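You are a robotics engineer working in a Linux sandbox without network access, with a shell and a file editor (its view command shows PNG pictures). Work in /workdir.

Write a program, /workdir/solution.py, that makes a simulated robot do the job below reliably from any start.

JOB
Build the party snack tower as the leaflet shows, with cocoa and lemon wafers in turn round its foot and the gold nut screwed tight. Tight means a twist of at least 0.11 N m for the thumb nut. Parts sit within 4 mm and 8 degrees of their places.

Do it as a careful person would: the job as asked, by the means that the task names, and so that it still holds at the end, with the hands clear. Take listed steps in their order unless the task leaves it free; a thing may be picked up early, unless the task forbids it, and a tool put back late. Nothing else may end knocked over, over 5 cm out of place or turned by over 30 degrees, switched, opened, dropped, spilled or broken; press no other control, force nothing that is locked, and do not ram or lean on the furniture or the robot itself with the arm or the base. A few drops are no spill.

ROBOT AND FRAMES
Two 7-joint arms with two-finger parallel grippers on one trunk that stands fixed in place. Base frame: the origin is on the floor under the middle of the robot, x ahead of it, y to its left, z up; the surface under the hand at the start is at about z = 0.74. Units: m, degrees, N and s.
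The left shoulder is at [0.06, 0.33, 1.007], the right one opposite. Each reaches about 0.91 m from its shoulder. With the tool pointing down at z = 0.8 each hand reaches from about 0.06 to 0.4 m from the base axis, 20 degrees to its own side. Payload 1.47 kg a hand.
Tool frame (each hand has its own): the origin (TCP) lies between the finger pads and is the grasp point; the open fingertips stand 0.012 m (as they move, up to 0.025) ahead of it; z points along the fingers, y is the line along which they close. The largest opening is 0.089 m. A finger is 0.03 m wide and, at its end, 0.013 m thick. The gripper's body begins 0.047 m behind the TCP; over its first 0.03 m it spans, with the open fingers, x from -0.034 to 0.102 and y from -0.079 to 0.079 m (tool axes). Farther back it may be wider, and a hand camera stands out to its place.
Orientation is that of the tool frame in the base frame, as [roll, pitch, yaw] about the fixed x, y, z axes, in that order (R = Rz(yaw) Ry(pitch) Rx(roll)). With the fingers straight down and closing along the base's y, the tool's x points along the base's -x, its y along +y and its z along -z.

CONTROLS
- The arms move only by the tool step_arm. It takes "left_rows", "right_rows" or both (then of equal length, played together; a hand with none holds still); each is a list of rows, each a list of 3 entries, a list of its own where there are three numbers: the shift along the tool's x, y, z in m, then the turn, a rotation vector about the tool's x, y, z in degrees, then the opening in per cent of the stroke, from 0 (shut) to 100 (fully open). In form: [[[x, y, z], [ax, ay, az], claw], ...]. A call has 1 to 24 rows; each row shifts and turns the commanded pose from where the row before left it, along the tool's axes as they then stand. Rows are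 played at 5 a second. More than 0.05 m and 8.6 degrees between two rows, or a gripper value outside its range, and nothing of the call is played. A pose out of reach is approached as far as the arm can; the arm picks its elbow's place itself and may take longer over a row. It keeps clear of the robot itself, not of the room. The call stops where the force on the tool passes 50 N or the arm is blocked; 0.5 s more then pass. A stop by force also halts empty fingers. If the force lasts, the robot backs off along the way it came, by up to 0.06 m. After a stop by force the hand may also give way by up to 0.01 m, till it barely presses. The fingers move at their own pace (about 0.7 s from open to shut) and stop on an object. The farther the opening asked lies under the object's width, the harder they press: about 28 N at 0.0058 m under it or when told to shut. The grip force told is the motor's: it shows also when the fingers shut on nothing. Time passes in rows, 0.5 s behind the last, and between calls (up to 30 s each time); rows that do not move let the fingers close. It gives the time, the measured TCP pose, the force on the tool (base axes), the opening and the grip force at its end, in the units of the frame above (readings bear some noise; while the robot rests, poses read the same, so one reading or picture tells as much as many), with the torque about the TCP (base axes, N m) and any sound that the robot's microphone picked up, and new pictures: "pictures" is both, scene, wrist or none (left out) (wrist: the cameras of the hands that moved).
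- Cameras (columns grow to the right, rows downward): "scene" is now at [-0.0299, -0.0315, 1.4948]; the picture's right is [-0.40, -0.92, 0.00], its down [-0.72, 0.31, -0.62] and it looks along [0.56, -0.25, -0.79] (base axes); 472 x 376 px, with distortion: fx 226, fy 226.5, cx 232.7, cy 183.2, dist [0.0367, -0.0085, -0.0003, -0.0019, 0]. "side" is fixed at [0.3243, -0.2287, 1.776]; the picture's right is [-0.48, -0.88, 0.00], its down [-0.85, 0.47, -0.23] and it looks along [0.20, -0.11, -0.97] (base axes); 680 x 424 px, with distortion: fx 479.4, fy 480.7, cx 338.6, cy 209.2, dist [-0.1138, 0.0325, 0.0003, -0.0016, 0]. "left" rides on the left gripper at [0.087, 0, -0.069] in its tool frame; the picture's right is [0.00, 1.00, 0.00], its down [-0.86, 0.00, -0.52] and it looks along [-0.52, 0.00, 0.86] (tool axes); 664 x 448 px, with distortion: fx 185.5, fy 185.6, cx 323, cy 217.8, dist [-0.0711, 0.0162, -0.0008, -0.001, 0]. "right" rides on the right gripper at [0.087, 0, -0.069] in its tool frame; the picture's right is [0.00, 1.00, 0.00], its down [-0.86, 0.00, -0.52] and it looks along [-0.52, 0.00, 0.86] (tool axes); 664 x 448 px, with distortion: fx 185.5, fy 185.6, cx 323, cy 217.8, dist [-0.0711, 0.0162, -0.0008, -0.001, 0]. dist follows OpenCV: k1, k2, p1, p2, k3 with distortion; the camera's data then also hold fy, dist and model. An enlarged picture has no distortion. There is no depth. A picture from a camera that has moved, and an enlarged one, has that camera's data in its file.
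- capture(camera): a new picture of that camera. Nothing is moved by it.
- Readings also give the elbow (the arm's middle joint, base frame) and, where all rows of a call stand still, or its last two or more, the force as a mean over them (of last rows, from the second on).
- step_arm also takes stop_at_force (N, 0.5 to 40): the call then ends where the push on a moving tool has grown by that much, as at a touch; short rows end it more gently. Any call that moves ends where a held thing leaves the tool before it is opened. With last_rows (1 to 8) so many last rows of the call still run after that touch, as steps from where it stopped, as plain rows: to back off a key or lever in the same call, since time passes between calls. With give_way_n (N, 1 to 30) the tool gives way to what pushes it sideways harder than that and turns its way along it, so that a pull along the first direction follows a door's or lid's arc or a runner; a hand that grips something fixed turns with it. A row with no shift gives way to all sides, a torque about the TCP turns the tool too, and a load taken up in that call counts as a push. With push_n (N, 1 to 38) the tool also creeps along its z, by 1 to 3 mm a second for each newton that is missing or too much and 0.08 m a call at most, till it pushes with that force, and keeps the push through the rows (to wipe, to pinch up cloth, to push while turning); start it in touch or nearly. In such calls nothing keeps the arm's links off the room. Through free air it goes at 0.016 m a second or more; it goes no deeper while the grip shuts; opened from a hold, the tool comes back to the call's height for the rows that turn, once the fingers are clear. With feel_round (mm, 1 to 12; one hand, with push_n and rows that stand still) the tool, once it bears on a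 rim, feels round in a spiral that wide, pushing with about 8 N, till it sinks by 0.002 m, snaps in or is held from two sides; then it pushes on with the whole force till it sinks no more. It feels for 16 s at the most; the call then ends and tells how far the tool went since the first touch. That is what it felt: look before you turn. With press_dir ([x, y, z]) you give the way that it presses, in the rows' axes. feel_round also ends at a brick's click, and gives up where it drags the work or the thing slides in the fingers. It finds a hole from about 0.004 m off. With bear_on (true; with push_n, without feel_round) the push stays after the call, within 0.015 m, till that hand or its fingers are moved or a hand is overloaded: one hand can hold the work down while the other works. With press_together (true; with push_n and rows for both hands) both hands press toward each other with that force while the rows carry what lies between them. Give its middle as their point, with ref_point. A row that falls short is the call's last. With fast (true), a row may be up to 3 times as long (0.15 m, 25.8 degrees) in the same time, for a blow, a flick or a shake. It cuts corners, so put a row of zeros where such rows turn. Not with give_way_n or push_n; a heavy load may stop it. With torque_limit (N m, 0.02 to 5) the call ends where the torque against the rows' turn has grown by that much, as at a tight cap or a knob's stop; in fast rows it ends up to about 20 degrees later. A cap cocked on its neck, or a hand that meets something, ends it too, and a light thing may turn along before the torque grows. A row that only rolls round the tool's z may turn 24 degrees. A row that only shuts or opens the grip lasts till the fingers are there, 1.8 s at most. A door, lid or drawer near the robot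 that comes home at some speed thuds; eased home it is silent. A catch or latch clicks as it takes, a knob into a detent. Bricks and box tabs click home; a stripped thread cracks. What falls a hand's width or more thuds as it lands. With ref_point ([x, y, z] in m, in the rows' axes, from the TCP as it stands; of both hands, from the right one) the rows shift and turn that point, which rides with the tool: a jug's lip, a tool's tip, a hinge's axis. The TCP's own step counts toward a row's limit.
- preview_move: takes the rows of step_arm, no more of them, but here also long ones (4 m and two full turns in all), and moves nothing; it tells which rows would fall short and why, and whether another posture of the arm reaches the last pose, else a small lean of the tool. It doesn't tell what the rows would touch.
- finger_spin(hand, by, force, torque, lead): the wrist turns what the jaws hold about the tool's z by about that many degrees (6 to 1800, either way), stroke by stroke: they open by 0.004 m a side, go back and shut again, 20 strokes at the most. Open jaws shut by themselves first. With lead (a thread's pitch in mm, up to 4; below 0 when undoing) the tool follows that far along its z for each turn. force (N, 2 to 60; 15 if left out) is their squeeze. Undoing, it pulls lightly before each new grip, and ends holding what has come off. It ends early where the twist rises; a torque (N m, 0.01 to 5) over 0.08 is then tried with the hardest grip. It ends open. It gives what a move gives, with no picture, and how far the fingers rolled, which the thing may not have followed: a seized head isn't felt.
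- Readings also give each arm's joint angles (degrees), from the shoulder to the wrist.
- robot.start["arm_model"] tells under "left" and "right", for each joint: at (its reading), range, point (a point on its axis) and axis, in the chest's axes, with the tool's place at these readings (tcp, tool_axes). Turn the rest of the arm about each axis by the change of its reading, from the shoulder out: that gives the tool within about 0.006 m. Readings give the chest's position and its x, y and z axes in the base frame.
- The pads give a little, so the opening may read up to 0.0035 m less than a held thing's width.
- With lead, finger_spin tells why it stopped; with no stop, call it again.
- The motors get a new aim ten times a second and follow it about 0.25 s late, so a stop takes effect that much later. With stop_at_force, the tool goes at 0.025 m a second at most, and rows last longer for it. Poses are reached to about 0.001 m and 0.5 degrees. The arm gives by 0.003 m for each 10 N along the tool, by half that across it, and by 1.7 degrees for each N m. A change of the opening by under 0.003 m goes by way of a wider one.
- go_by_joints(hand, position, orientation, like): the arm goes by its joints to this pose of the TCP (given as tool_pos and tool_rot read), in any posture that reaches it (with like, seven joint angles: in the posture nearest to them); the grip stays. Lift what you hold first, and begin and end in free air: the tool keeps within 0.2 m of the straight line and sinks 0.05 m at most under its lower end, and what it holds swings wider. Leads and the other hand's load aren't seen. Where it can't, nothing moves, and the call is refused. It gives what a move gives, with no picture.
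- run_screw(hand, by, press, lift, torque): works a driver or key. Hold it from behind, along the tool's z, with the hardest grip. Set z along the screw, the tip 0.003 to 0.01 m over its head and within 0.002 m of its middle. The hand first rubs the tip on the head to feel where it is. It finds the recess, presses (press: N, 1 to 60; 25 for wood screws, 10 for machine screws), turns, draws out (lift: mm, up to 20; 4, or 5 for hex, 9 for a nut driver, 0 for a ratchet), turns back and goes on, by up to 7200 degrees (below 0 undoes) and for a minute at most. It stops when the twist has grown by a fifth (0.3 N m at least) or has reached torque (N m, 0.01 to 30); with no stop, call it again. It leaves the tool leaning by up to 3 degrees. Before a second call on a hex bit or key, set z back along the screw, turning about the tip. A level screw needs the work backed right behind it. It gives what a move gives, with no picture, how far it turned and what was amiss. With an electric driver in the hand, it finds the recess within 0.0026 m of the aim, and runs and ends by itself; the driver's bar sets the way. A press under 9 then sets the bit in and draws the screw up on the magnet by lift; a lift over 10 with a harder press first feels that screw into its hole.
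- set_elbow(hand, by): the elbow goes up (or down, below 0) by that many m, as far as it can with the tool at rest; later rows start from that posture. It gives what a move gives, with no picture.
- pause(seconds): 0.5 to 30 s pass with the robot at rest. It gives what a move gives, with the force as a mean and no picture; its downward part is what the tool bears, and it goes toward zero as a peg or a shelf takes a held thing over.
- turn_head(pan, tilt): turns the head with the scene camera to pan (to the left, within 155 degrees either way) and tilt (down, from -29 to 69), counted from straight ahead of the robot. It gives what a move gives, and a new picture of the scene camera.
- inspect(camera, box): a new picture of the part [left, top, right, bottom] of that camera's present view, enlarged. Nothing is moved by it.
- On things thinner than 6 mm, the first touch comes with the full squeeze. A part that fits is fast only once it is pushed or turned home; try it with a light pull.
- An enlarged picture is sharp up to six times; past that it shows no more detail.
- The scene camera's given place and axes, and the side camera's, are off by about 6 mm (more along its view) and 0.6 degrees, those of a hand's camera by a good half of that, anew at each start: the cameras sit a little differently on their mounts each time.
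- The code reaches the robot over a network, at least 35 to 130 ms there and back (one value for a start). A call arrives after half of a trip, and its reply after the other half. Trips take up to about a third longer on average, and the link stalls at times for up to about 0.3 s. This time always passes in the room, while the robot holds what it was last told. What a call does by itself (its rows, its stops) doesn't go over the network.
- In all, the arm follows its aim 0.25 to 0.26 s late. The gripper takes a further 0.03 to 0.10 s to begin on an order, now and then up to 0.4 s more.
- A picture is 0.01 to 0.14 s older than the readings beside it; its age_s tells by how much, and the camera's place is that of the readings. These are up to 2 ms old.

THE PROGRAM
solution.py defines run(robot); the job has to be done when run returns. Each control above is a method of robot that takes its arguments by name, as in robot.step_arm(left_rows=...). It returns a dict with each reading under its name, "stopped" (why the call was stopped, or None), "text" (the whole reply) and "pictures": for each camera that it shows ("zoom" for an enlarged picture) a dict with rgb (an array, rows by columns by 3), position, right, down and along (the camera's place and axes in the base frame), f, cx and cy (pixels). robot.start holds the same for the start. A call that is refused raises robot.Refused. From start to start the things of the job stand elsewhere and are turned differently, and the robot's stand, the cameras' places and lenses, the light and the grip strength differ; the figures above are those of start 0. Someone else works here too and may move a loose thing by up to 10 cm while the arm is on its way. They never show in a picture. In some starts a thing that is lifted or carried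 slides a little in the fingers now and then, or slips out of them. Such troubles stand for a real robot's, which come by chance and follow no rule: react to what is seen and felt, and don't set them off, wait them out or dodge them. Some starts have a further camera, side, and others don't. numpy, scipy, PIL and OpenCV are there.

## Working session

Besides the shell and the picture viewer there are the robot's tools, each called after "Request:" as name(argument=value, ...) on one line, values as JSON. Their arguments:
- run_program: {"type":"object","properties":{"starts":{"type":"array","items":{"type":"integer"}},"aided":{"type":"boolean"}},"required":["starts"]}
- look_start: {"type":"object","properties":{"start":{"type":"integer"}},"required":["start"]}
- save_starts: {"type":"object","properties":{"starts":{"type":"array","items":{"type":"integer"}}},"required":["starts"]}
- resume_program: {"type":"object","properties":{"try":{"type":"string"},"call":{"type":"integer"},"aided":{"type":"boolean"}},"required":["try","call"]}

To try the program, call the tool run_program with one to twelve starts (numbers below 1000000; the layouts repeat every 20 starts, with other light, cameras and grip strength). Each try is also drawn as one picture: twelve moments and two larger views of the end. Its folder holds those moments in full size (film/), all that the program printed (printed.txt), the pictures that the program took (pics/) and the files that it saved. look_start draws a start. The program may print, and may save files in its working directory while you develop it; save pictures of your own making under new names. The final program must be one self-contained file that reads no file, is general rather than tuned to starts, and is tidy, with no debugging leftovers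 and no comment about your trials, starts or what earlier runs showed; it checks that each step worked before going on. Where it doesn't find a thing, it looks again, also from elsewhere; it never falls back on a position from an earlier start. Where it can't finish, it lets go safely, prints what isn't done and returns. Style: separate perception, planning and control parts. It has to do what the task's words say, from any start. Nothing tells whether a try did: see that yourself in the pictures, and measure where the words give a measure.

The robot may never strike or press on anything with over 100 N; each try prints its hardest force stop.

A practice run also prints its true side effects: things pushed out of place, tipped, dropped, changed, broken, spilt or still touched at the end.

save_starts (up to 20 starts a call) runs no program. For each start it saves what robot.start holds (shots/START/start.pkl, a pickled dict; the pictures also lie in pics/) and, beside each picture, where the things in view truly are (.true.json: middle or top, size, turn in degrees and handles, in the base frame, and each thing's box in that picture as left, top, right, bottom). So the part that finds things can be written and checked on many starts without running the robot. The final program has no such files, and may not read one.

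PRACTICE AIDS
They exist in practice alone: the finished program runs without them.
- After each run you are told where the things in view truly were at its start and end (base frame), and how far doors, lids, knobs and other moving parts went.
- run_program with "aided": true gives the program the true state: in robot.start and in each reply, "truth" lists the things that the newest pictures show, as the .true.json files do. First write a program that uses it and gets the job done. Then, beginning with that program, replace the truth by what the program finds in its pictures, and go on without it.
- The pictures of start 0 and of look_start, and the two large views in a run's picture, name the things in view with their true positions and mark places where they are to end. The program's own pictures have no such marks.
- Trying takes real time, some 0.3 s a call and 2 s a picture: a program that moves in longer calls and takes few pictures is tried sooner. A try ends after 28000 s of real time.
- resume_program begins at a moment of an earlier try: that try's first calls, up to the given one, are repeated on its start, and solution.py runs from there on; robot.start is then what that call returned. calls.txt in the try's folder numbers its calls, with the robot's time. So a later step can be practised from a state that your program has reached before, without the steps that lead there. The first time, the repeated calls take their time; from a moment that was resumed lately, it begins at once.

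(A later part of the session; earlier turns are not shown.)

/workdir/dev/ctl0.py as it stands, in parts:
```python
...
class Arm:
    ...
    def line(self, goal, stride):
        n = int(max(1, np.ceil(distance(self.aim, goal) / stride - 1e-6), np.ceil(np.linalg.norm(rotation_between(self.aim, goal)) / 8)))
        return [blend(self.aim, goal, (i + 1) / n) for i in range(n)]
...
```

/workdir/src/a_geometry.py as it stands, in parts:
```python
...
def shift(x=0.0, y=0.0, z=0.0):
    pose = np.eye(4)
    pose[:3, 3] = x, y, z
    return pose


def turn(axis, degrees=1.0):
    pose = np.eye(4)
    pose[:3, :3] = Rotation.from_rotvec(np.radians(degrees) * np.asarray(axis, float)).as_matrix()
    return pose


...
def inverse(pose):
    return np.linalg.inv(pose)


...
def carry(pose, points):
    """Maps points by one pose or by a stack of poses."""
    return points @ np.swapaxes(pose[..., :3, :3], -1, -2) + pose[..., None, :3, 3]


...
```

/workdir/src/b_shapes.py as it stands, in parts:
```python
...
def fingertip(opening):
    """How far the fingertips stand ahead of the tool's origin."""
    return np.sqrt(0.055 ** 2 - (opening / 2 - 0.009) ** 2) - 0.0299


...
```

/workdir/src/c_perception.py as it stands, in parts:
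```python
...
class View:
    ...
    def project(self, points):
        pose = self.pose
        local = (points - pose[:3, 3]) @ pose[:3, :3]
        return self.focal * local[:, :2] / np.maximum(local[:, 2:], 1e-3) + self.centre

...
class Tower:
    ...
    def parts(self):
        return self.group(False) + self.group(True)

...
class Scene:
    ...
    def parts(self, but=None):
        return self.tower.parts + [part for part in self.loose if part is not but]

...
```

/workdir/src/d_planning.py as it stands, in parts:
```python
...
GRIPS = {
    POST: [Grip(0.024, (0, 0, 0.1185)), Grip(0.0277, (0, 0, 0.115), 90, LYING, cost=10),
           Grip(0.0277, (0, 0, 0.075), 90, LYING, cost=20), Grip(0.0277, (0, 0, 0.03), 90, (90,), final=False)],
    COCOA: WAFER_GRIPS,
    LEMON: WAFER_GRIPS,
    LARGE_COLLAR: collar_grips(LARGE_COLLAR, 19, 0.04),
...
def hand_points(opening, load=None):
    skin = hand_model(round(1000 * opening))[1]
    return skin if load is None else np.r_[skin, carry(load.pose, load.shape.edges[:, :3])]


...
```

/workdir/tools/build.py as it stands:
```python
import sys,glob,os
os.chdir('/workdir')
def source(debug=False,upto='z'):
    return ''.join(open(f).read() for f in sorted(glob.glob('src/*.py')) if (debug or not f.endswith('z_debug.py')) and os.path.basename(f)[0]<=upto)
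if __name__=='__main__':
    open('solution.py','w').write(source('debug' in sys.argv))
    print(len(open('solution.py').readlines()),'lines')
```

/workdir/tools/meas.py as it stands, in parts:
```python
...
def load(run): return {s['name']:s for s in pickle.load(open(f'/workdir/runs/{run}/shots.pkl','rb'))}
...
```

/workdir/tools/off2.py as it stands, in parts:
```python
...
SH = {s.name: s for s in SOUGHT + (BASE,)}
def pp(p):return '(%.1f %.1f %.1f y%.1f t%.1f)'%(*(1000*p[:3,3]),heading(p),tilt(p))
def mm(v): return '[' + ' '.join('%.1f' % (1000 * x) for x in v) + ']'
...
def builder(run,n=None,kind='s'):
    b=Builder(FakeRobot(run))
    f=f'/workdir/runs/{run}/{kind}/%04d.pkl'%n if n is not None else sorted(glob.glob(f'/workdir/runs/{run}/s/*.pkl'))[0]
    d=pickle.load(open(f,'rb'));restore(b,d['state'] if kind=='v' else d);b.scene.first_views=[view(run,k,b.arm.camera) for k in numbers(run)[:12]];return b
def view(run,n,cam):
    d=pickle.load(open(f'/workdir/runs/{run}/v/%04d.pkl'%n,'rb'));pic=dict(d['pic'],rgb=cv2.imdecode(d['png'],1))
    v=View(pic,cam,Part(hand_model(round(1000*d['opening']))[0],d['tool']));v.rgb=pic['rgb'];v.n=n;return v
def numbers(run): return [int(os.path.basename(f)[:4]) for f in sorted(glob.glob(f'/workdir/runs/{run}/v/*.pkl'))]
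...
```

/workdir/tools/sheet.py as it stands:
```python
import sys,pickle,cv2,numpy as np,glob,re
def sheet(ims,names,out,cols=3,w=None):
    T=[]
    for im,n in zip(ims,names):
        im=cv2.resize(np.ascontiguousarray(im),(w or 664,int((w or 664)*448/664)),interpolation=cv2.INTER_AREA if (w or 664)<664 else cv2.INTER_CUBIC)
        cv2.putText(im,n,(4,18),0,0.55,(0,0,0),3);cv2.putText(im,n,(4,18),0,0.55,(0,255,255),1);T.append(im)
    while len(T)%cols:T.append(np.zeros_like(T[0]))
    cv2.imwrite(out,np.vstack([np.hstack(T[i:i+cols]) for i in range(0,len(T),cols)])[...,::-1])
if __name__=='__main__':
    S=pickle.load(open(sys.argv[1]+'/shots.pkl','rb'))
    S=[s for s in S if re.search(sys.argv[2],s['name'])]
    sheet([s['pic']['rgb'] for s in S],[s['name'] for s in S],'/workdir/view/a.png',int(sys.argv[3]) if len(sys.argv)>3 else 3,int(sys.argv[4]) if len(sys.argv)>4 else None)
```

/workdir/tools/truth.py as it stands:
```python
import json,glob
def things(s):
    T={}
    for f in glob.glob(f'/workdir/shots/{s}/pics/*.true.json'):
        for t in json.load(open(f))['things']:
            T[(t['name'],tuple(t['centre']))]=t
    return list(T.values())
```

```bash
cd /workdir; cat src/b_shapes.py | sed -n 95,262p
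```

```text
        leave = np.minimum.reduceat(np.where(slopes >= 0, crossings, 1), self.firsts, 1).clip(0, 1)
        return np.maximum(leave - enter, 0) @ self.signs * np.linalg.norm(rays, axis=1)

    def core(self):
        """Points spread through the inside."""
        points = np.random.default_rng(0).uniform(self.corners.min(0), self.corners.max(0), (4000, 3))
        return points[self.contains(points)][:120]

    def cloud(self):
        """Points that cover the outside closely."""
        points = np.vstack([solid.skin(0.0022) for solid in self.solids if solid.sign > 0])
        points = points[np.unique((points / 0.001).round(), axis=0, return_index=True)[1]]
        return points[self.contains(points, 0.0002)].astype(np.float32)

    def spins(self, most=24):
        count = min(self.symmetry, most)
        return np.array([turn(Z, 360 * k / count) for k in range(count)])


def recess(outline, mouth, floor, top, chamfer):
    return [Solid(outline, floor, top - chamfer, hollow=True), Solid(outline, top - chamfer, top, mouth, hollow=True)]


def ring_of_six(radius, height):
    return [turn(Z, 90 + 60 * k) @ shift(radius, 0, height) for k in range(6)]


POCKETS = [pocket @ turn(Z, 90) for pocket in ring_of_six(0.0539, 0.012)]
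HOLES = ring_of_six(0.0418, 0.005)
POST_SHOULDER = 0.1355
ROUND = 360
THREAD_PITCH = 1.25  # millimetres
GOLD = {"yellow": 1, "gold": 1, "copper": 1}


def base_shape():
    solids = [Solid(polygon(0.0852, 48), 0, 0.012), Solid(polygon(0.0727, 48), 0.012, 0.034)]
    solids += recess(hexagon(0.0246), hexagon(0.0286), 0.012, 0.034, 0.002)
    for angle in range(90, 450, 60):
        pocket, mouth = (rectangle(0.0215 + extra, 0.0414 + extra, (0.0539, 0), angle) for extra in (0, 0.004))
        solids += recess(pocket, mouth, 0.012, 0.034, 0.002)
    return Shape("base", solids, {"white": 1, "card": 1, "pink": 1}, 6)


def tier_shape():
    solids = [Solid(polygon(0.0636, 48), 0, 0.005), Solid(polygon(0.0577, 48), 0.005, 0.0175),
              Solid(polygon(0.016, 24), 0.0175, 0.0255), Solid(hexagon(0.0168), 0, 0.0255, hollow=True)]
    for hole in HOLES:
        solids += recess(polygon(0.0105, 16, hole[:2, 3]), polygon(0.0123, 16, hole[:2, 3]), 0.005, 0.0175, 0.0018)
    return Shape("upper tier", solids, {"white": 1, "card": 0.4}, 6)


def star_shape():
    points = polygon(0.0238, 5, (0, 0.062), 90)
    notches = polygon(0.0119, 5, (0, 0.062), 126)
    standing = turn(X, 90)
    solids = [Solid(np.array([(0, 0.062), notches[k - 1], points[k], notches[k]]), -0.0038, 0.0038, pose=standing,
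                    drawn=False) for k in range(5)]
    outline = Solid(np.stack([points, notches], 1).reshape(-1, 2), -0.0038, 0.0038, pose=standing).edges(0.003)
    return Shape("star", solids + [Solid(polygon(0.0038, 16), 0, 0.05)], {"red": 1}, 2, [(X, 90)], outline)


def collar_shape(name, inner, height):
    solids = [Solid(polygon(inner + 0.002, 72), 0, height), Solid(polygon(inner, 72), 0, height, hollow=True)]
    return Shape(name, solids, GOLD, ROUND)


def wafer_shape(name, colours):
    return Shape(name, [Solid(rectangle(0.0392, 0.0192), 0, 0.0912)], colours, 2, [(X, 90), (Y, 90)])


BASE, TIER, STAR = base_shape(), tier_shape(), star_shape()
POST = Shape("post", [Solid(hexagon(0.024), 0, POST_SHOULDER), Solid(hexagon(0.0159), POST_SHOULDER, 0.1585),
                      Solid(polygon(0.0039, 16), 0.1585, 0.1735)], {"wood": 1, "brown": 1}, 6, [(X, 90)])
COCOA = wafer_shape("cocoa wafer", {"cocoa": 1, "brown": 0.5, "card": 0.4, "white": 0.3})
LEMON = wafer_shape("lemon wafer", {"yellow": 1, "gold": 0.5, "card": 0.4, "white": 0.3})
LARGE_COLLAR, SMALL_COLLAR = collar_shape("large collar", 0.0743, 0.034), collar_shape("small collar", 0.0594, 0.03)
COLLARS = (LARGE_COLLAR, SMALL_COLLAR)
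ROLL = Shape("mint roll", [Solid(polygon(0.0098, 24), 0.0023, 0.0658),
                           Solid(polygon(0.0098, 24), 0, 0.0023, drawn=False),
                           Solid(polygon(0.0098, 24), 0.0658, 0.069, polygon(0.0095, 24))],
             {"blue": 1, "white": 0.7, "card": 0.3}, ROUND, [(X, 90)])
NUT = Shape("nut", [Solid(polygon(0.0107, 24), 0, 0.015), Solid(polygon(0.0144, 24), 0.015, 0.035),
                    *recess(polygon(0.0043, 16), polygon(0.0055, 16), 0, 0.035, 0.0012)],
            GOLD, ROUND, [(X, 90), (X, 180)])
HOLDER = Shape("holder", [Solid(rectangle(0.11, 0.048), 0, 0.0233)], {"brown": 1, "cocoa": 0.7, "wood": 0.3}, 2)
SEATS_IN_HOLDER = {POST: shift(-0.03, 0, 0.0045), STAR: shift(0.035, 0, 0.0045)}
STAR.rests[0] = shift(0, 0, 0.0045)  # it stands only in the holder


def fingertip(opening):
    """How far the fingertips stand ahead of the tool's origin."""
    return np.sqrt(0.055 ** 2 - (opening / 2 - 0.009) ** 2) - 0.0299


def block(x, y, z, upper_y=None):
    """A box given by its spans; its span in y may be another at the upper end."""
    def outline(span):
        return rectangle(x[1] - x[0], abs(span[1] - span[0]), (np.mean(x), np.mean(span)))
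    return Solid(outline(y), *z, outline(upper_y or y))


@functools.lru_cache(None)
def hand_model(millimetres):
    """For an opening: the shape that hides things from the hand camera, and points that cover the whole hand."""
    half, tip = millimetres / 2000, fingertip(millimetres / 1000)
    fingers, limbs = [], []
    for side in (1, -1):
        def span(inner, outer):
            return side * (half + inner), side * (half + outer)
        fingers += [block((-0.015, 0.015), span(0, 0.007), (tip - 0.04, tip)),
                    block((-0.009, 0.009), span(0.007, 0.013), (tip - 0.04, tip - 0.007)),
                    block((-0.009, 0.009), span(0, 0.031), (tip - 0.06, tip - 0.04), span(0, 0.014))]
        limbs += [block((-0.013, 0.013), (side * 0.008, side * 0.03), (-0.066, tip - 0.042), span(0, 0.016)),
                  block((-0.009, 0.009), span(0, 0.031), (tip - 0.068, tip - 0.06)),
                  block((-0.007, 0.007), (side * 0.05, side * 0.087), (-0.09, -0.045), (side * 0.061, side * 0.075))]
    palm = Solid(rectangle(0.068, 0.1), -0.08, -0.045, rectangle(0.042, 0.092))
    fittings = [block((-0.056, -0.033), (-0.016, 0.016), (-0.126, -0.08)),
                block((0.075, 0.111), (-0.015, 0.015), (-0.104, -0.063)),
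                block((0.037, 0.085), (-0.005, 0.005), (-0.135, -0.095)),
                block((-0.0375, 0.0375), (-0.05, 0.05), (-0.15, -0.08))]
    wrist = Solid(polygon(0.058, 12), -0.3, -0.15)
    skin = [solid.skin(0.006) for solid in fingers] + [solid.skin(0.012) for solid in limbs + [palm] + fittings]
    return Shape("hand", fingers + limbs + [palm]), np.vstack(skin + [wrist.skin(0.03)]).astype(np.float32)


class Part:
    """One thing on the table, in the hand or on the tower."""

    def __init__(self, shape, pose):
        self.shape, self.pose = shape, pose

    @property
    def middle(self):
        return carry(self.pose, self.shape.middle[None])[0]

    def thickness(self, eye, points):
        back = inverse(self.pose)
        return self.shape.thickness(carry(back, eye[None])[0], carry(back, points))


class Slot:
    """A part's place in the base's frame.

    The part is held `over` that place for a last look, meets a close fit `depth` above it, and may be let go once
    it is within `play` of it.
    """

    def __init__(self, shape, pose, over, depth, play, on_post=True):
        self.shape, self.pose, self.on_post = shape, pose, on_post
        self.over, self.depth, self.play = over, depth, play


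def leaflet_steps():
    """The leaflet's steps in their order; the slots of one step may be filled in any order."""
    tier = shift(0, 0, 0.012 + POST_SHOULDER)
    return [[Slot(POST, shift(0, 0, 0.012), 0.04, 0.022, 0.01)],
            [Slot(wafer, pose, 0.04, 0.022, 0.01, on_post=False) for wafer, pose in zip((COCOA, LEMON) * 3, POCKETS)],
            [Slot(LARGE_COLLAR, shift(0, 0, 0.012), 0.08, 0.022, 0.012, on_post=False)],
            [Slot(TIER, tier, 0.052, 0.023, 0.01)],
            [Slot(NUT, shift(0, 0, 0.173), 0.03, 0.012, 0.0098)],
            [Slot(ROLL, tier @ hole, 0.03, 0.0125, 0.006) for hole in HOLES],
            [Slot(SMALL_COLLAR, tier @ shift(0, 0, 0.005), 0.057, 0.0125, 0.01)],
            [Slot(STAR, shift(0, 0, 0.1917), 0.035, 0.0163, 0.004)]]
```

```bash
cd /workdir; cat src/a_geometry.py; sed -n 1,95p src/b_shapes.py; cat tools/off2.py | head -40
```

```text
"""Builds the party snack tower with a two-armed robot.

The file has five parts: geometry and part models, perception, planning, control and the job itself.
Poses are 4 x 4 matrices in the robot's base frame; lengths are in metres and angles in degrees.
"""
import collections
import contextlib
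import functools
import itertools

import cv2
import numpy as np
from scipy.optimize import least_squares
from scipy.spatial.transform import Rotation
from scipy.stats import qmc

# ======================================================================================================
# Geometry
# ======================================================================================================

X, Y, Z = np.eye(3)


def unit(vectors):
    return vectors / np.maximum(np.linalg.norm(vectors, axis=-1, keepdims=True), 1e-12)


def shift(x=0.0, y=0.0, z=0.0):
    pose = np.eye(4)
    pose[:3, 3] = x, y, z
    return pose


def turn(axis, degrees=1.0):
    pose = np.eye(4)
    pose[:3, :3] = Rotation.from_rotvec(np.radians(degrees) * np.asarray(axis, float)).as_matrix()
    return pose


def pose_of(position, axes):
    """The pose at a position whose axes are nearest to the given columns."""
    pose = shift(*position)
    pose[:3, :3] = Rotation.from_matrix(axes).as_matrix()
    return pose


def inverse(pose):
    return np.linalg.inv(pose)


def raised(pose, height):
    return shift(0, 0, height) @ pose


def carry(pose, points):
    """Maps points by one pose or by a stack of poses."""
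    return points @ np.swapaxes(pose[..., :3, :3], -1, -2) + pose[..., None, :3, 3]


def twists(steps):
    """Poses for rows of [shift, rotation vector in radians]."""
    steps = np.atleast_2d(steps)
    poses = np.tile(np.eye(4), (len(steps), 1, 1))
    poses[:, :3, :3] = Rotation.from_rotvec(steps[:, 3:]).as_matrix()
    poses[:, :3, 3] = steps[:, :3]
    return poses


def rotation_between(first, second):
    """Rotation vector in degrees, in the first pose's axes, that turns it into the second."""
    return np.degrees(Rotation.from_matrix(first[:3, :3].T @ second[:3, :3]).as_rotvec())


def distance(first, second):
    return float(np.linalg.norm(first[:3, 3] - second[:3, 3]))


def blend(first, second, share):
    pose = first @ turn(rotation_between(first, second), share)
    pose[:3, 3] = first[:3, 3] + share * (second[:3, 3] - first[:3, 3])
    return pose


def heading(pose):
    return np.degrees(np.arctan2(pose[1, 0], pose[0, 0]))


def tilt(pose):
    return np.degrees(np.arccos(np.clip(pose[..., 2, 2], -1, 1)))


def pointing_down(yaw=0.0, pitch=0.0):
    """Tool orientation with the fingers down; at yaw 0 the hand camera is on the robot's side."""
    return turn(Z, yaw) @ turn(Y, 180 + pitch)


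def polygon(radius, corners=36, centre=(0.0, 0.0), phase=0.0):
    angles = np.radians(phase) + np.arange(corners) * 2 * np.pi / corners
    return np.asarray(centre) + radius * np.c_[np.cos(angles), np.sin(angles)]


def hexagon(across_flats):
    return polygon(across_flats / np.sqrt(3), 6)


def rectangle(length, width, centre=(0.0, 0.0), angle=0.0):
    corners = np.array([[1, -1], [1, 1], [-1, 1], [-1, -1]]) * [length / 2, width / 2] + centre
    return corners @ turn(Z, angle)[:2, :2].T


# ======================================================================================================
# Models of the parts and of the hand
# ======================================================================================================

def along_loop(corners, spacing):
    """Evenly spread points on a closed outline, and the outline's direction at each."""
    sides = np.roll(corners, -1, 0) - corners
    counts = np.maximum(1, np.round(np.linalg.norm(sides, axis=1) / spacing)).astype(int)
    index = np.repeat(np.arange(len(corners)), counts)
    share = np.concatenate([(np.arange(count) + 0.5) / count for count in counts])
    return corners[index] + share[:, None] * sides[index], unit(sides)[index]


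class Solid:
    """A convex block between a lower and an upper outline. A hollow one is cut out of the others."""

    def __init__(self, outline, bottom, top, upper=None, hollow=False, pose=np.eye(4), drawn=True):
        upper = outline if upper is None else upper
        self.lower = carry(pose, np.c_[outline, np.full(len(outline), bottom)])
        self.upper = carry(pose, np.c_[upper, np.full(len(outline), top)])
        self.corners = np.r_[self.lower, self.upper]
        self.sign, self.drawn = -1 if hollow else 1, drawn
        self.walls = unit(np.cross(np.roll(self.lower, -1, 0) - self.lower, self.upper - self.lower))
        self.normals = np.r_[self.walls, [-pose[:3, 2], pose[:3, 2]]]
        self.offsets = (self.normals * np.r_[self.lower, self.lower[:1], self.upper[:1]]).sum(1)

    def edges(self, spacing=0.004):
        """Rows of point, direction and two wall normals; an edge with normals shows only as an outline."""
        rows = []
        for loop in (self.lower, self.upper):
            if len(loop) > 12:
                points, directions = loop, unit(np.roll(loop, -1, 0) - np.roll(loop, 1, 0))
            else:
                points, directions = along_loop(loop, spacing)
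            rows.append(np.c_[points, directions, np.zeros((len(points), 6))])
        rise = self.upper - self.lower
        count = int(np.linalg.norm(rise[0]) / (1.25 * spacing))
        smooth = np.c_[self.walls, np.roll(self.walls, 1, 0)] * (len(rise) > 6)
        rows += [np.c_[self.lower + (k + 0.5) / count * rise, unit(rise), smooth] for k in range(count)]
        return np.vstack(rows)

    def skin(self, spacing):
        """Points that cover the surface."""
        def shares(first, second):
            return np.linspace(0, 1, 2 + int(np.linalg.norm(second - first, axis=-1).max() / spacing))
        loops = [self.lower + share * (self.upper - self.lower) for share in shares(self.lower, self.upper)]
        for cap in (self.lower, self.upper):
            loops += [cap + share * (cap.mean(0) - cap) for share in shares(cap, cap.mean(0))[1:-1]]
        return np.vstack([np.r_[loop, along_loop(loop, spacing)[0]] for loop in loops])


class Shape:
    """What a kind of thing looks like, how it can lie on the table and under which turns it stays the same."""

    def __init__(self, name, solids, colours=None, symmetry=1, rests=(), outline=None):
        self.name, self.solids, self.colours, self.symmetry = name, solids, colours, symmetry
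        self.normals = np.vstack([solid.normals for solid in solids]).astype(np.float32)
        self.offsets = np.concatenate([solid.offsets for solid in solids]).astype(np.float32)
        self.firsts = np.cumsum([0] + [len(solid.offsets) for solid in solids[:-1]])
        self.signs = np.array([solid.sign for solid in solids])
        self.corners = np.vstack([solid.corners for solid in solids])
        self.middle = (self.corners.min(0) + self.corners.max(0)) / 2
        self.radius = np.linalg.norm(self.corners - self.middle, axis=1).max()
        self.height = self.corners[:, 2].max()
        edges = np.vstack([solid.edges() for solid in solids if solid.drawn] + ([] if outline is None else [outline]))
        self.edges = edges[np.unique(edges[:, :3].round(5), axis=0, return_index=True)[1]]
        self.rests = [np.eye(4)] + [self.laid_down(turn(axis, angle)) for axis, angle in rests]

    def laid_down(self, rotation):
        middle = carry(rotation, self.middle[None])[0]
        return shift(-middle[0], -middle[1], -carry(rotation, self.corners)[:, 2].min()) @ rotation

    def tumbles(self):
        """The different ways to lean on something low, or to lie on top of it."""
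        poses = [self.laid_down(turn(axis, angle) @ rest)
                 for rest in self.rests for axis in (X, Y) for angle in (-38, -14, 14, 38)]
        poses += [raised(rest, 0.021) for rest in self.rests]
        heights = np.percentile(carry(np.array(poses), self.corners)[..., 2], (0, 25, 50, 75, 100), axis=1).T
        return [pose for index, pose in enumerate(poses)
                if (np.abs(heights[:index] - heights[index]).max(1) > 0.003).all()]

    def contains(self, points, slack=0.0):
        outside = np.maximum.reduceat(points.astype(np.float32) @ self.normals.T - self.offsets, self.firsts, 1)
        return (outside < slack * self.signs) @ self.signs > 0

    def thickness(self, eye, points):
        """How much of the shape lies between the eye and each of the points."""
        rays = (points - eye).astype(np.float32)
        slopes = rays @ self.normals.T
        crossings = (self.offsets - self.normals @ eye.astype(np.float32)) / np.where(slopes == 0, 1e-12, slopes)
        enter = np.maximum.reduceat(np.where(slopes < 0, crossings, 0), self.firsts, 1).clip(0, 1)
        leave = np.minimum.reduceat(np.where(slopes >= 0, crossings, 1), self.firsts, 1).clip(0, 1)
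import sys,pickle,time,glob,os;sys.path.insert(0,'/workdir/tools')
from build import source
from truth import things
from sheet import sheet
exec(source(upto='f'))
SH = {s.name: s for s in SOUGHT + (BASE,)}
def pp(p):return '(%.1f %.1f %.1f y%.1f t%.1f)'%(*(1000*p[:3,3]),heading(p),tilt(p))
def mm(v): return '[' + ' '.join('%.1f' % (1000 * x) for x in v) + ']'
def dg(v): return '[' + ' '.join('%.1f' % x for x in v) + ']'
class FakeRobot:
    class Refused(Exception):pass
    def __init__(s,run): s.start=pickle.load(open(f'/workdir/runs/{run}/start.pkl','rb'))
def restore(b, d):
    s, a = b.scene, b.arm; slots = sum(b.steps, [])
    s.table, s.tower.pose, s.tower.lean, s.tower.filled = d['table'], d['pose'].copy(), d['lean'], [slots[i] for i in d['filled']]
    s.loose = [Part(SH[n], p) for n, p in d['loose']]; a.camera.correction, a.camera.wood, a.width, a.aim, b.unsure, b.tight = d['corr'], d['wood'], d['width'], d['aim'], d['unsure'], d['tight']
    a.load = None
    if d['load']:
        n, pose, origin, g, tries = d['load']; a.load = Load(Part(SH[n], origin), np.eye(4), GRIPS[SH[n]][g]); a.load.pose, a.load.tries = pose, tries
    if 'bare' in d:
        s.bare = np.unpackbits(d['bare'])[:s.bare.size].reshape(s.bare.shape) > 0; s.backdrop = d['backdrop'].astype(np.float32); a.readings = d['readings']
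def builder(run,n=None,kind='s'):
    b=Builder(FakeRobot(run))
    f=f'/workdir/runs/{run}/{kind}/%04d.pkl'%n if n is not None else sorted(glob.glob(f'/workdir/runs/{run}/s/*.pkl'))[0]
    d=pickle.load(open(f,'rb'));restore(b,d['state'] if kind=='v' else d);b.scene.first_views=[view(run,k,b.arm.camera) for k in numbers(run)[:12]];return b
def view(run,n,cam):
    d=pickle.load(open(f'/workdir/runs/{run}/v/%04d.pkl'%n,'rb'));pic=dict(d['pic'],rgb=cv2.imdecode(d['png'],1))
    v=View(pic,cam,Part(hand_model(round(1000*d['opening']))[0],d['tool']));v.rgb=pic['rgb'];v.n=n;return v
def numbers(run): return [int(os.path.basename(f)[:4]) for f in sorted(glob.glob(f'/workdir/runs/{run}/v/*.pkl'))]
def draw(v,parts,k=1.5,crop=None):
    im=cv2.resize(v.rgb,None,fx=k,fy=k,interpolation=cv2.INTER_CUBIC);keep,v.load=v.load,[]
    for t in traces(parts+keep,[v],[]):
        for u in t.pixels:cv2.circle(im,(int((u[0]*k+(k-1)/2)*16),int((u[1]*k+(k-1)/2)*16)),14,(0,255,0),-1,cv2.LINE_AA,4)
    v.load=keep
    if crop is not None:
        c=(v.project(crop[0][None])[0]*k).astype(int);r=int(crop[1]*k);h=int(r*448/664)
        im=cv2.copyMakeBorder(im,r,r,r,r,0)[max(0,c[1]+r-h):c[1]+r+h,max(0,c[0]):c[0]+2*r]
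    return im
```

```bash
cd /workdir; export OMP_NUM_THREADS=1; cat > tools/t50.py <<'EOF'
exec(open('/workdir/tools/off2.py').read())
b=builder('028_start42',321,'v')
tool=shift(0.3734,-0.3273,0.7877)@turn(Z,-150.6)@turn(X,180)
pts=carry(tool,hand_points(0.0429))
from scipy.spatial import cKDTree
for p in b.scene.parts():
    c=carry(p.pose,p.shape.cloud); d,i=cKDTree(c).query(pts)
    k=d.argmin()
    if d[k]<0.03: print(p.shape.name,pp(p.pose),'%.1f'%(1000*d[k]),mm(hand_points(0.0429)[k]), mm(carry(inverse(tool),c[i[k]][None])[0]))
EOF
python3 tools/t50.py; grep -n '^ *32[2-4] ' runs/028_start42/calls.txt; cp runs/028_start42/o/0321_check.jpg view/a.jpg
```

```text
mint roll (382.1 -264.5 739.6 y0.2 t0.0) 18.7 [-13.0 37.5 -18.3] [-30.0 45.4 -17.7]
mint roll (420.2 -325.6 739.6 y-1.2 t0.0) 16.8 [-15.0 -21.5 6.5] [-31.8 -21.4 6.4]
mint roll (405.6 -385.0 739.6 y-0.6 t0.0) 13.2 [0.0 -45.7 -28.3] [0.3 -56.5 -20.9]
nut (372.2 -326.7 739.6 y-0.6 t0.0) 6.1 [0.0 21.5 23.7] [0.8 15.5 23.1]
322:322 565.8 s step_arm
323:323 570.4 s step_arm
324:324 573.5 s step_arm
```

View /workdir/view/a.jpg

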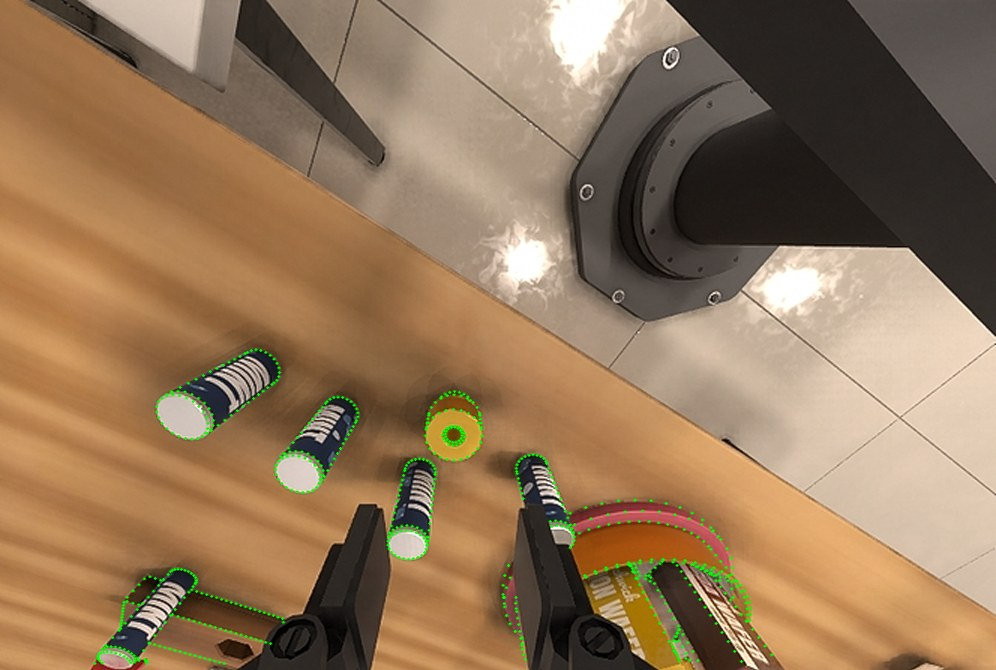

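```bash
cd /workdir; export OMP_NUM_THREADS=1; cat > tools/t51.py <<'EOF'
exec(open('/workdir/tools/off2.py').read())
run='028_start42'
b=builder(run,321,'v')
best=[]
for n in numbers(run):
    d=pickle.load(open(f'/workdir/runs/{run}/v/%04d.pkl'%n,'rb'))
    best.append((d['pic']['cy'],n,d['opening'],d['pic']['f']))
print(sorted(best)[:30])
ims=[]
for n in [x[1] for x in sorted(best) if 0.03<x[2]<0.055][:2]:
    v=view(run,n,b.arm.camera); k=2.0
    im=cv2.resize(v.rgb,None,fx=k,fy=k,interpolation=cv2.INTER_CUBIC)
    im=(255*(im/255.)**0.6).astype(np.uint8)
    for s in v.hand.shape.solids:
        if s.corners[:,1].mean()>-0.001: continue
        lo,up=[(v.project(carry(v.hand.pose,c))*k).astype(int) for c in (s.lower,s.upper)]
        cv2.polylines(im,[lo,up],True,(0,255,0),1)
        for a,c in zip(lo,up): cv2.line(im,tuple(a),tuple(c),(0,255,0),1)
    ims.append(im[300:])
cv2.imwrite('view/a.png',np.vstack(ims)[...,::-1])
EOF
python3 tools/t51.py
```

```text
[(177.7, 395, 0.0885, 367.8), (184.0, 617, 0.0882, 358.4), (185.4, 626, 0.0882, 356.0), (189.4, 61, 0.0242, 278.5), (193.0, 398, 0.0885, 308.1), (193.8, 392, 0.0885, 310.1), (195.2, 629, 0.0882, 306.5), (196.1, 623, 0.0882, 304.2), (196.8, 620, 0.0882, 306.5), (196.9, 614, 0.0882, 305.5), (225.9, 572, 0.0036, 338.1), (227.2, 600, 0.0083, 417.8), (229.7, 442, 0.0201, 418.2), (233.3, 548, 0.0199, 415.1), (237.2, 346, 0.03, 363.0), (244.0, 305, 0.032, 367.1), (254.1, 182, 0.0401, 417.6), (254.1, 468, 0.0201, 400.2), (256.5, 222, 0.0399, 417.4), (260.3, 493, 0.0203, 391.1), (260.8, 415, 0.0199, 397.6), (264.8, 57, 0.0242, 244.6), (265.6, 589, 0.0207, 283.2), (266.7, 610, 0.0157, 356.9), (271.7, 523, 0.0199, 390.6), (275.9, 430, 0.0328, 301.5), (276.4, 481, 0.0327, 300.2), (278.9, 450, 0.0264, 376.3), (279.1, 117,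 0.0399, 331.4), (280.2, 88, 0.0401, 325.5)]
```

View /workdir/view/a.png

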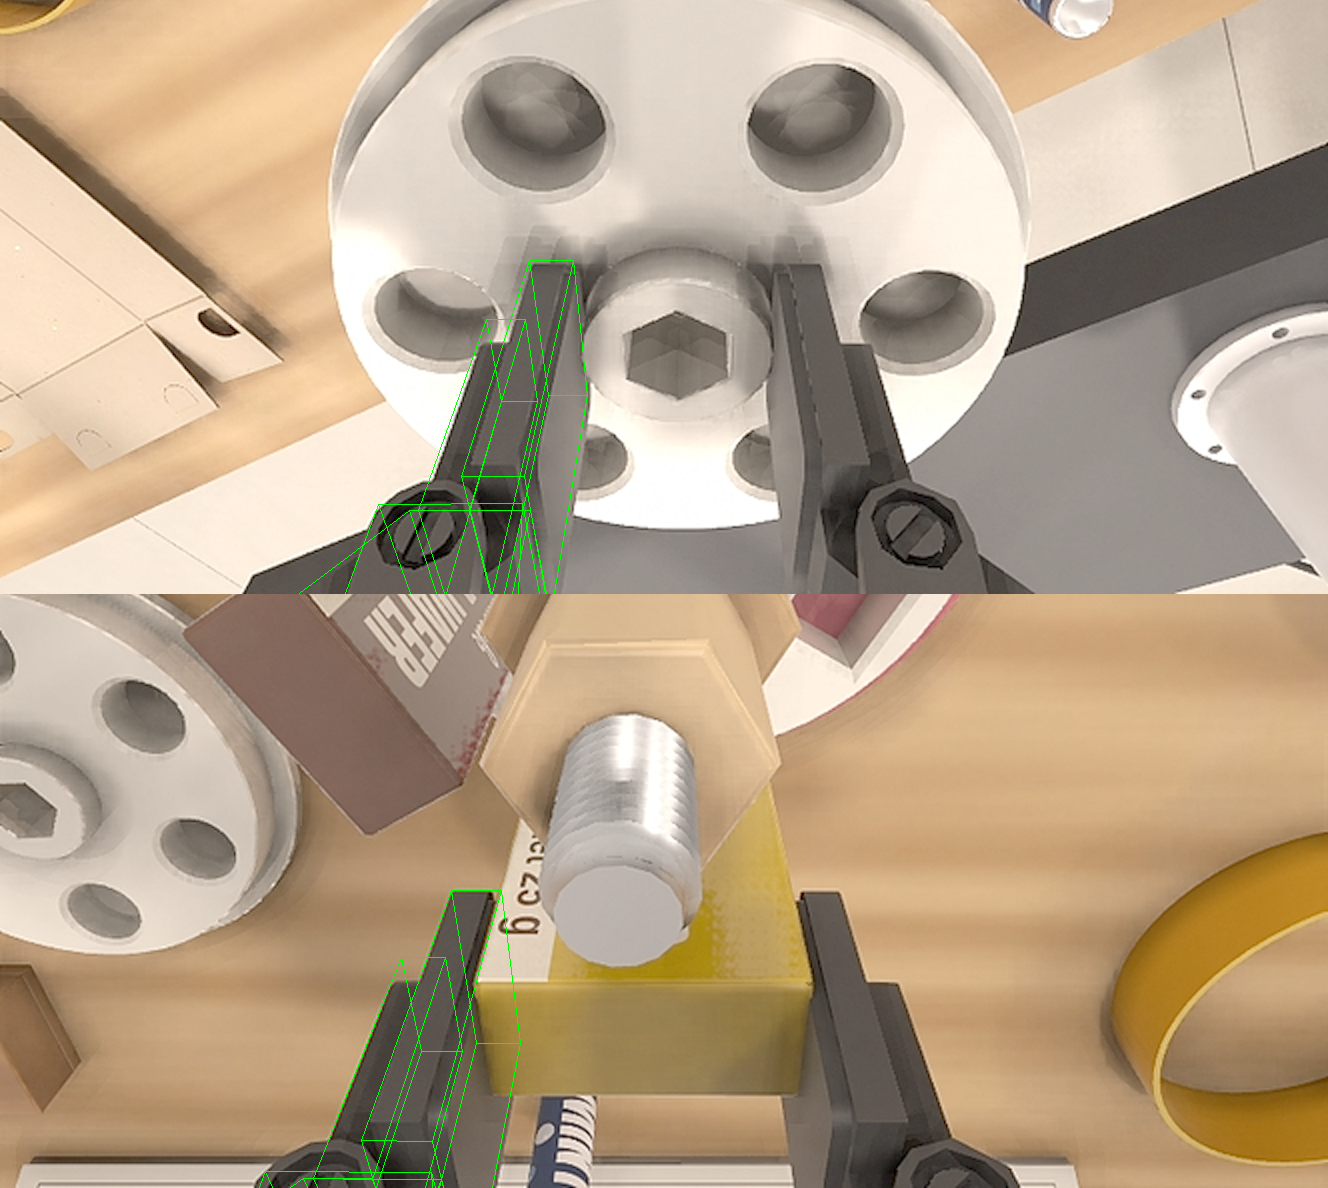

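```bash
cd /workdir; export OMP_NUM_THREADS=1; cat > tools/t52.py <<'EOF'
exec(open('/workdir/tools/off2.py').read())
run='028_start42'
b=builder(run,321,'v')
v=view(run,305,b.arm.camera)
def back(v,px,x):
    P=inverse(v.hand.pose)@v.pose; r=P[:3,:3]@np.r_[(np.array(px)-v.centre)/v.focal,1]; t=(x-P[0,3])/r[0]; return P[:3,3]+t*r
for px in [(250,577),(365,535),(243,593)]:
    for x in (0.009,0.005,0,-0.005,-0.009): print(px,mm(back(v,(px[0]/2,(px[1]+300)/2),x)-[0,-0.016,fingertip(0.032)]))
ims=[]
for n in (61,395):
    v=view(run,n,b.arm.camera); k=2.0
    im=cv2.resize(v.rgb,None,fx=k,fy=k,interpolation=cv2.INTER_CUBIC)
    im=(255*(im/255.)**0.6).astype(np.uint8)
    for s in v.hand.shape.solids:
        if s.corners[:,1].mean()>-0.001: continue
        lo,up=[(v.project(carry(v.hand.pose,c))*k).astype(int) for c in (s.lower,s.upper)]
        cv2.polylines(im,[lo,up],True,(0,255,0),1)
        for a,c in zip(lo,up): cv2.line(im,tuple(a),tuple(c),(0,255,0),1)
    ims.append(im[400:])
import json
f=sorted(glob.glob('/workdir/start0/pics/000_right.png'))[0]
im=cv2.resize(cv2.imread(f)[...,::-1],None,fx=2,fy=2);ims.append((255*(im[400:]/255.)**0.6).astype(np.uint8))
cv2.imwrite('view/a.png',np.vstack(ims)[...,::-1])
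EOF
python3 tools/t52.py
```

```text
(250, 577) [9.0 -28.4 -47.9]
(250, 577) [5.0 -30.9 -45.5]
(250, 577) [0.0 -34.0 -42.5]
(250, 577) [-5.0 -37.1 -39.6]
(250, 577) [-9.0 -39.6 -37.2]
(365, 535) [9.0 -18.0 -43.1]
(365, 535) [5.0 -19.9 -40.4]
(365, 535) [0.0 -22.3 -37.1]
(365, 535) [-5.0 -24.8 -33.8]
(365, 535) [-9.0 -26.7 -31.2]
(243, 593) [9.0 -28.3 -49.7]
(243, 593) [5.0 -30.8 -47.3]
(243, 593) [0.0 -33.8 -44.5]
(243, 593) [-5.0 -36.9 -41.6]
(243, 593) [-9.0 -39.4 -39.3]
```

View /workdir/view/a.png

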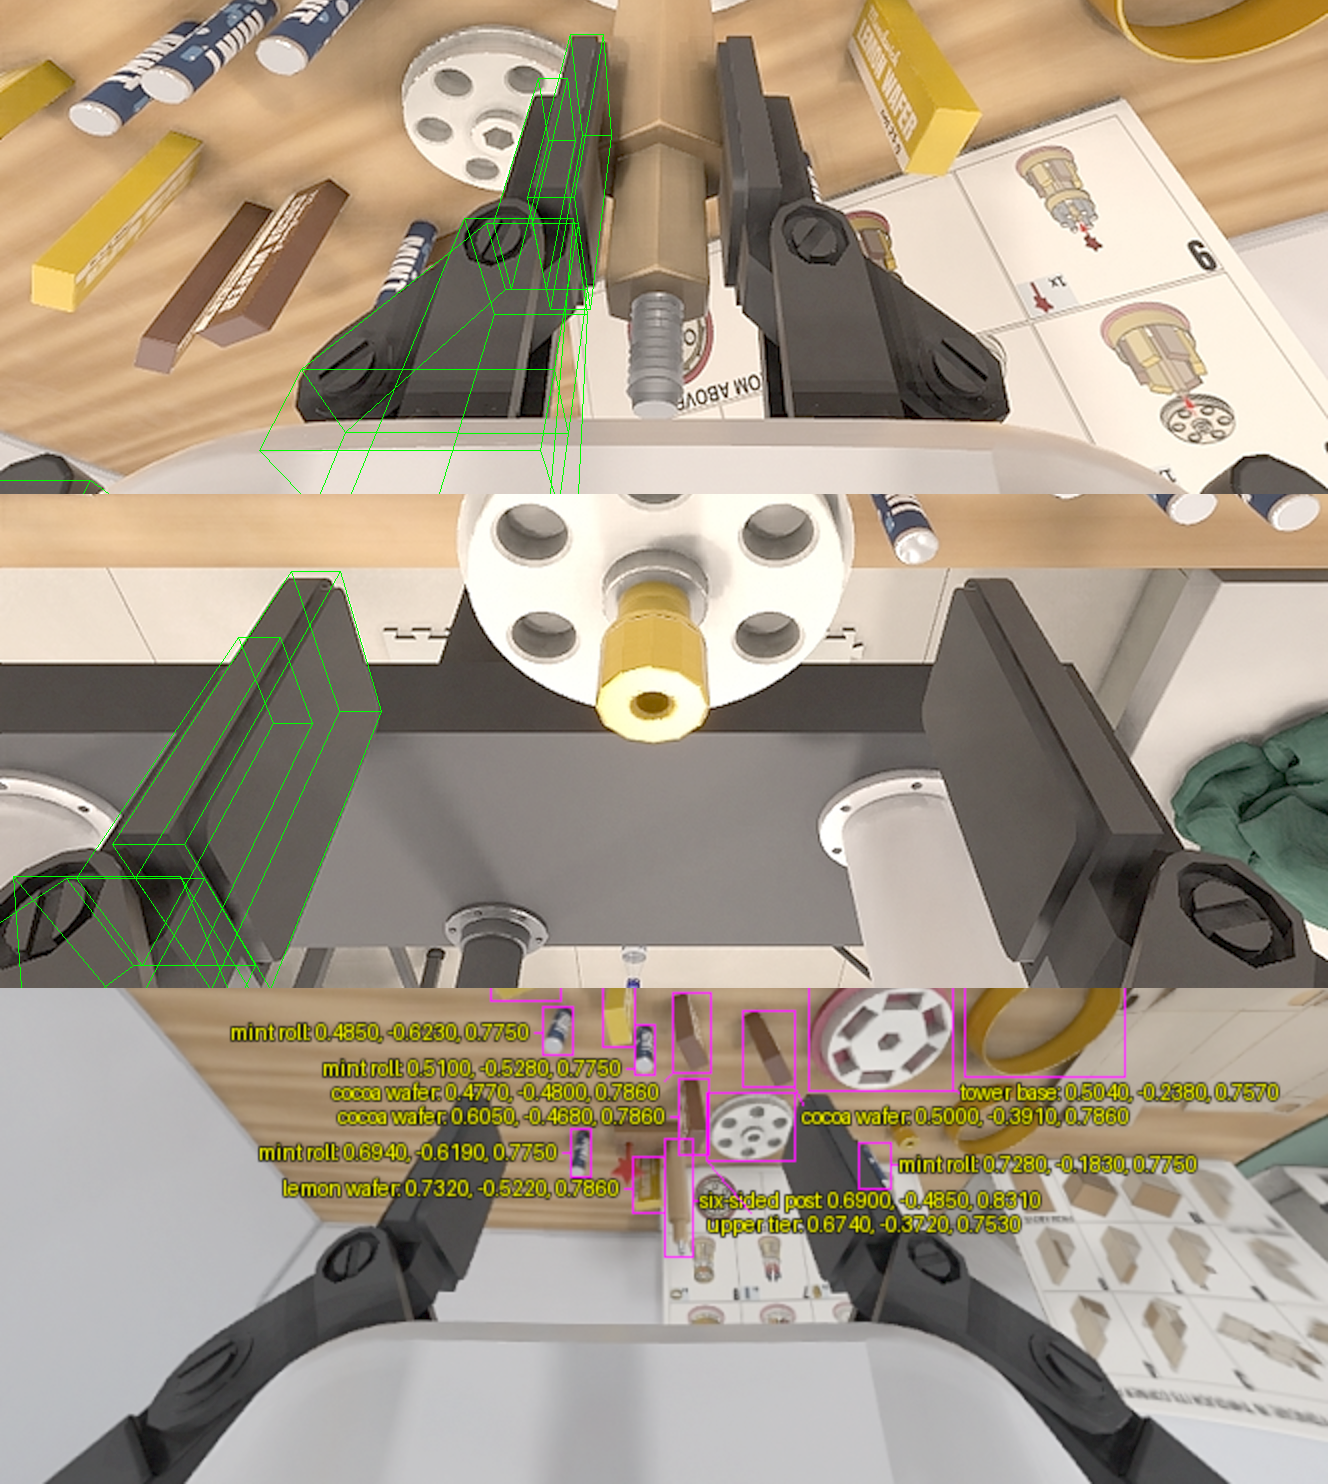

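```bash
cd /workdir; export OMP_NUM_THREADS=1; grep -c 'met something' runs/0[12]*/log.txt | grep -v ':0'; cat > tools/t53.py <<'EOF'
exec(open('/workdir/tools/off2.py').read())
import re
out=[]
for run in sorted(os.path.basename(d) for d in glob.glob('/workdir/runs/02[3-8]_*')):
    fs=sorted(glob.glob(f'/workdir/runs/{run}/s/*.pkl')); prev=None
    for f in fs:
        d=pickle.load(open(f,'rb'))
        if d['load'] and not (prev and prev['load']):
            try: g=GRIPS[SH[d['load'][0]]][d['load'][3]]
            except IndexError: continue
            T=inverse(d['aim']); w=g.wide
            for n,p in d['loose']:
                c=carry(T@p,SH[n].cloud); y=np.abs(c[:,1])-w/2; z=c[:,2]-fingertip(w)
                m=(np.abs(c[:,0])<0.012)&(y>0)&(y<0.045)&(z<-0.03)
                if m.any():
                    k=np.argmin((y+z)[m]); out.append((1000*(y+z)[m][k],run,d['n'],d['load'][0],n,mm([c[m][k,0],y[m][k],z[m][k]])))
        prev=d
for o in sorted(out)[:15]: print(o)
EOF
python3 tools/t53.py
```

```text
runs/023_start23/log.txt:8
runs/026_start36/log.txt:4
runs/028_start42/log.txt:1
(np.float64(-15.833059393368668), '028_start42', 338, 'nut', 'mint roll', '[10.9 35.4 -51.2]')
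```

```bash
cd /workdir; for f in runs/0*/log.txt; do awk -v r=$(basename $(dirname $f)) '/^DROPTEST/{d=1} /^PICK/{p=$0; d=0; n=0} /^  #/{n++; last=$0} /MISHAP.*slipped/{ if(!d){print r, n, substr(p,1,50), "|", substr(last,1,32); want=1} } /^FOUND/{ if(want){print "      ", $0; want=0} }' $f; done | cut -c1-150
```

```text
024_start24 7 PICK post (416.0 -751.2 751.1 y0.0 t90.0) tool (41 |   #520 t1011 step_5 z0.8164 e[1.
       FOUND post
026_start30 8 PICK large collar (415.9 42.7 739.4 y0.2 t0.0) too |   #244 t432 step_16 z0.9150 e[-0
       FOUND large collar (415.0 42.1 738.8 y-0.1 t0.0)67 2
028_start42 8 PICK lemon wafer (375.2 -547.0 739.6 y78.1 t0.0) t |   #160 t292 go_by z1.0494 e[0.3 
       FOUND lemon wafer (581.0 -193.1 739.2 y71.8 t0.0)86 2
028_start42 7 PICK cocoa wafer (532.0 -546.5 739.6 y117.4 t0.0)  |   #198 t355 step_13 z0.9032 e[1.
       FOUND cocoa wafer (532.6 -547.1 739.2 y118.1 t0.0)72 2
028_start43 13 PICK large collar (367.2 50.3 739.9 y-0.5 t0.0) to |   #250 t461 go_by z0.9359 e[-0.1
       FOUND large collar (373.8 -313.0 793.5 y142.0 t44.1)69 2
028_start44 8 PICK large collar (385.7 23.8 739.0 y-0.5 t0.0) to |   #237 t435 go_by z1.1531 e[-0.1
       FOUND large collar (505.5 -69.4 763.3 y149.2 t19.8)60 2
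```

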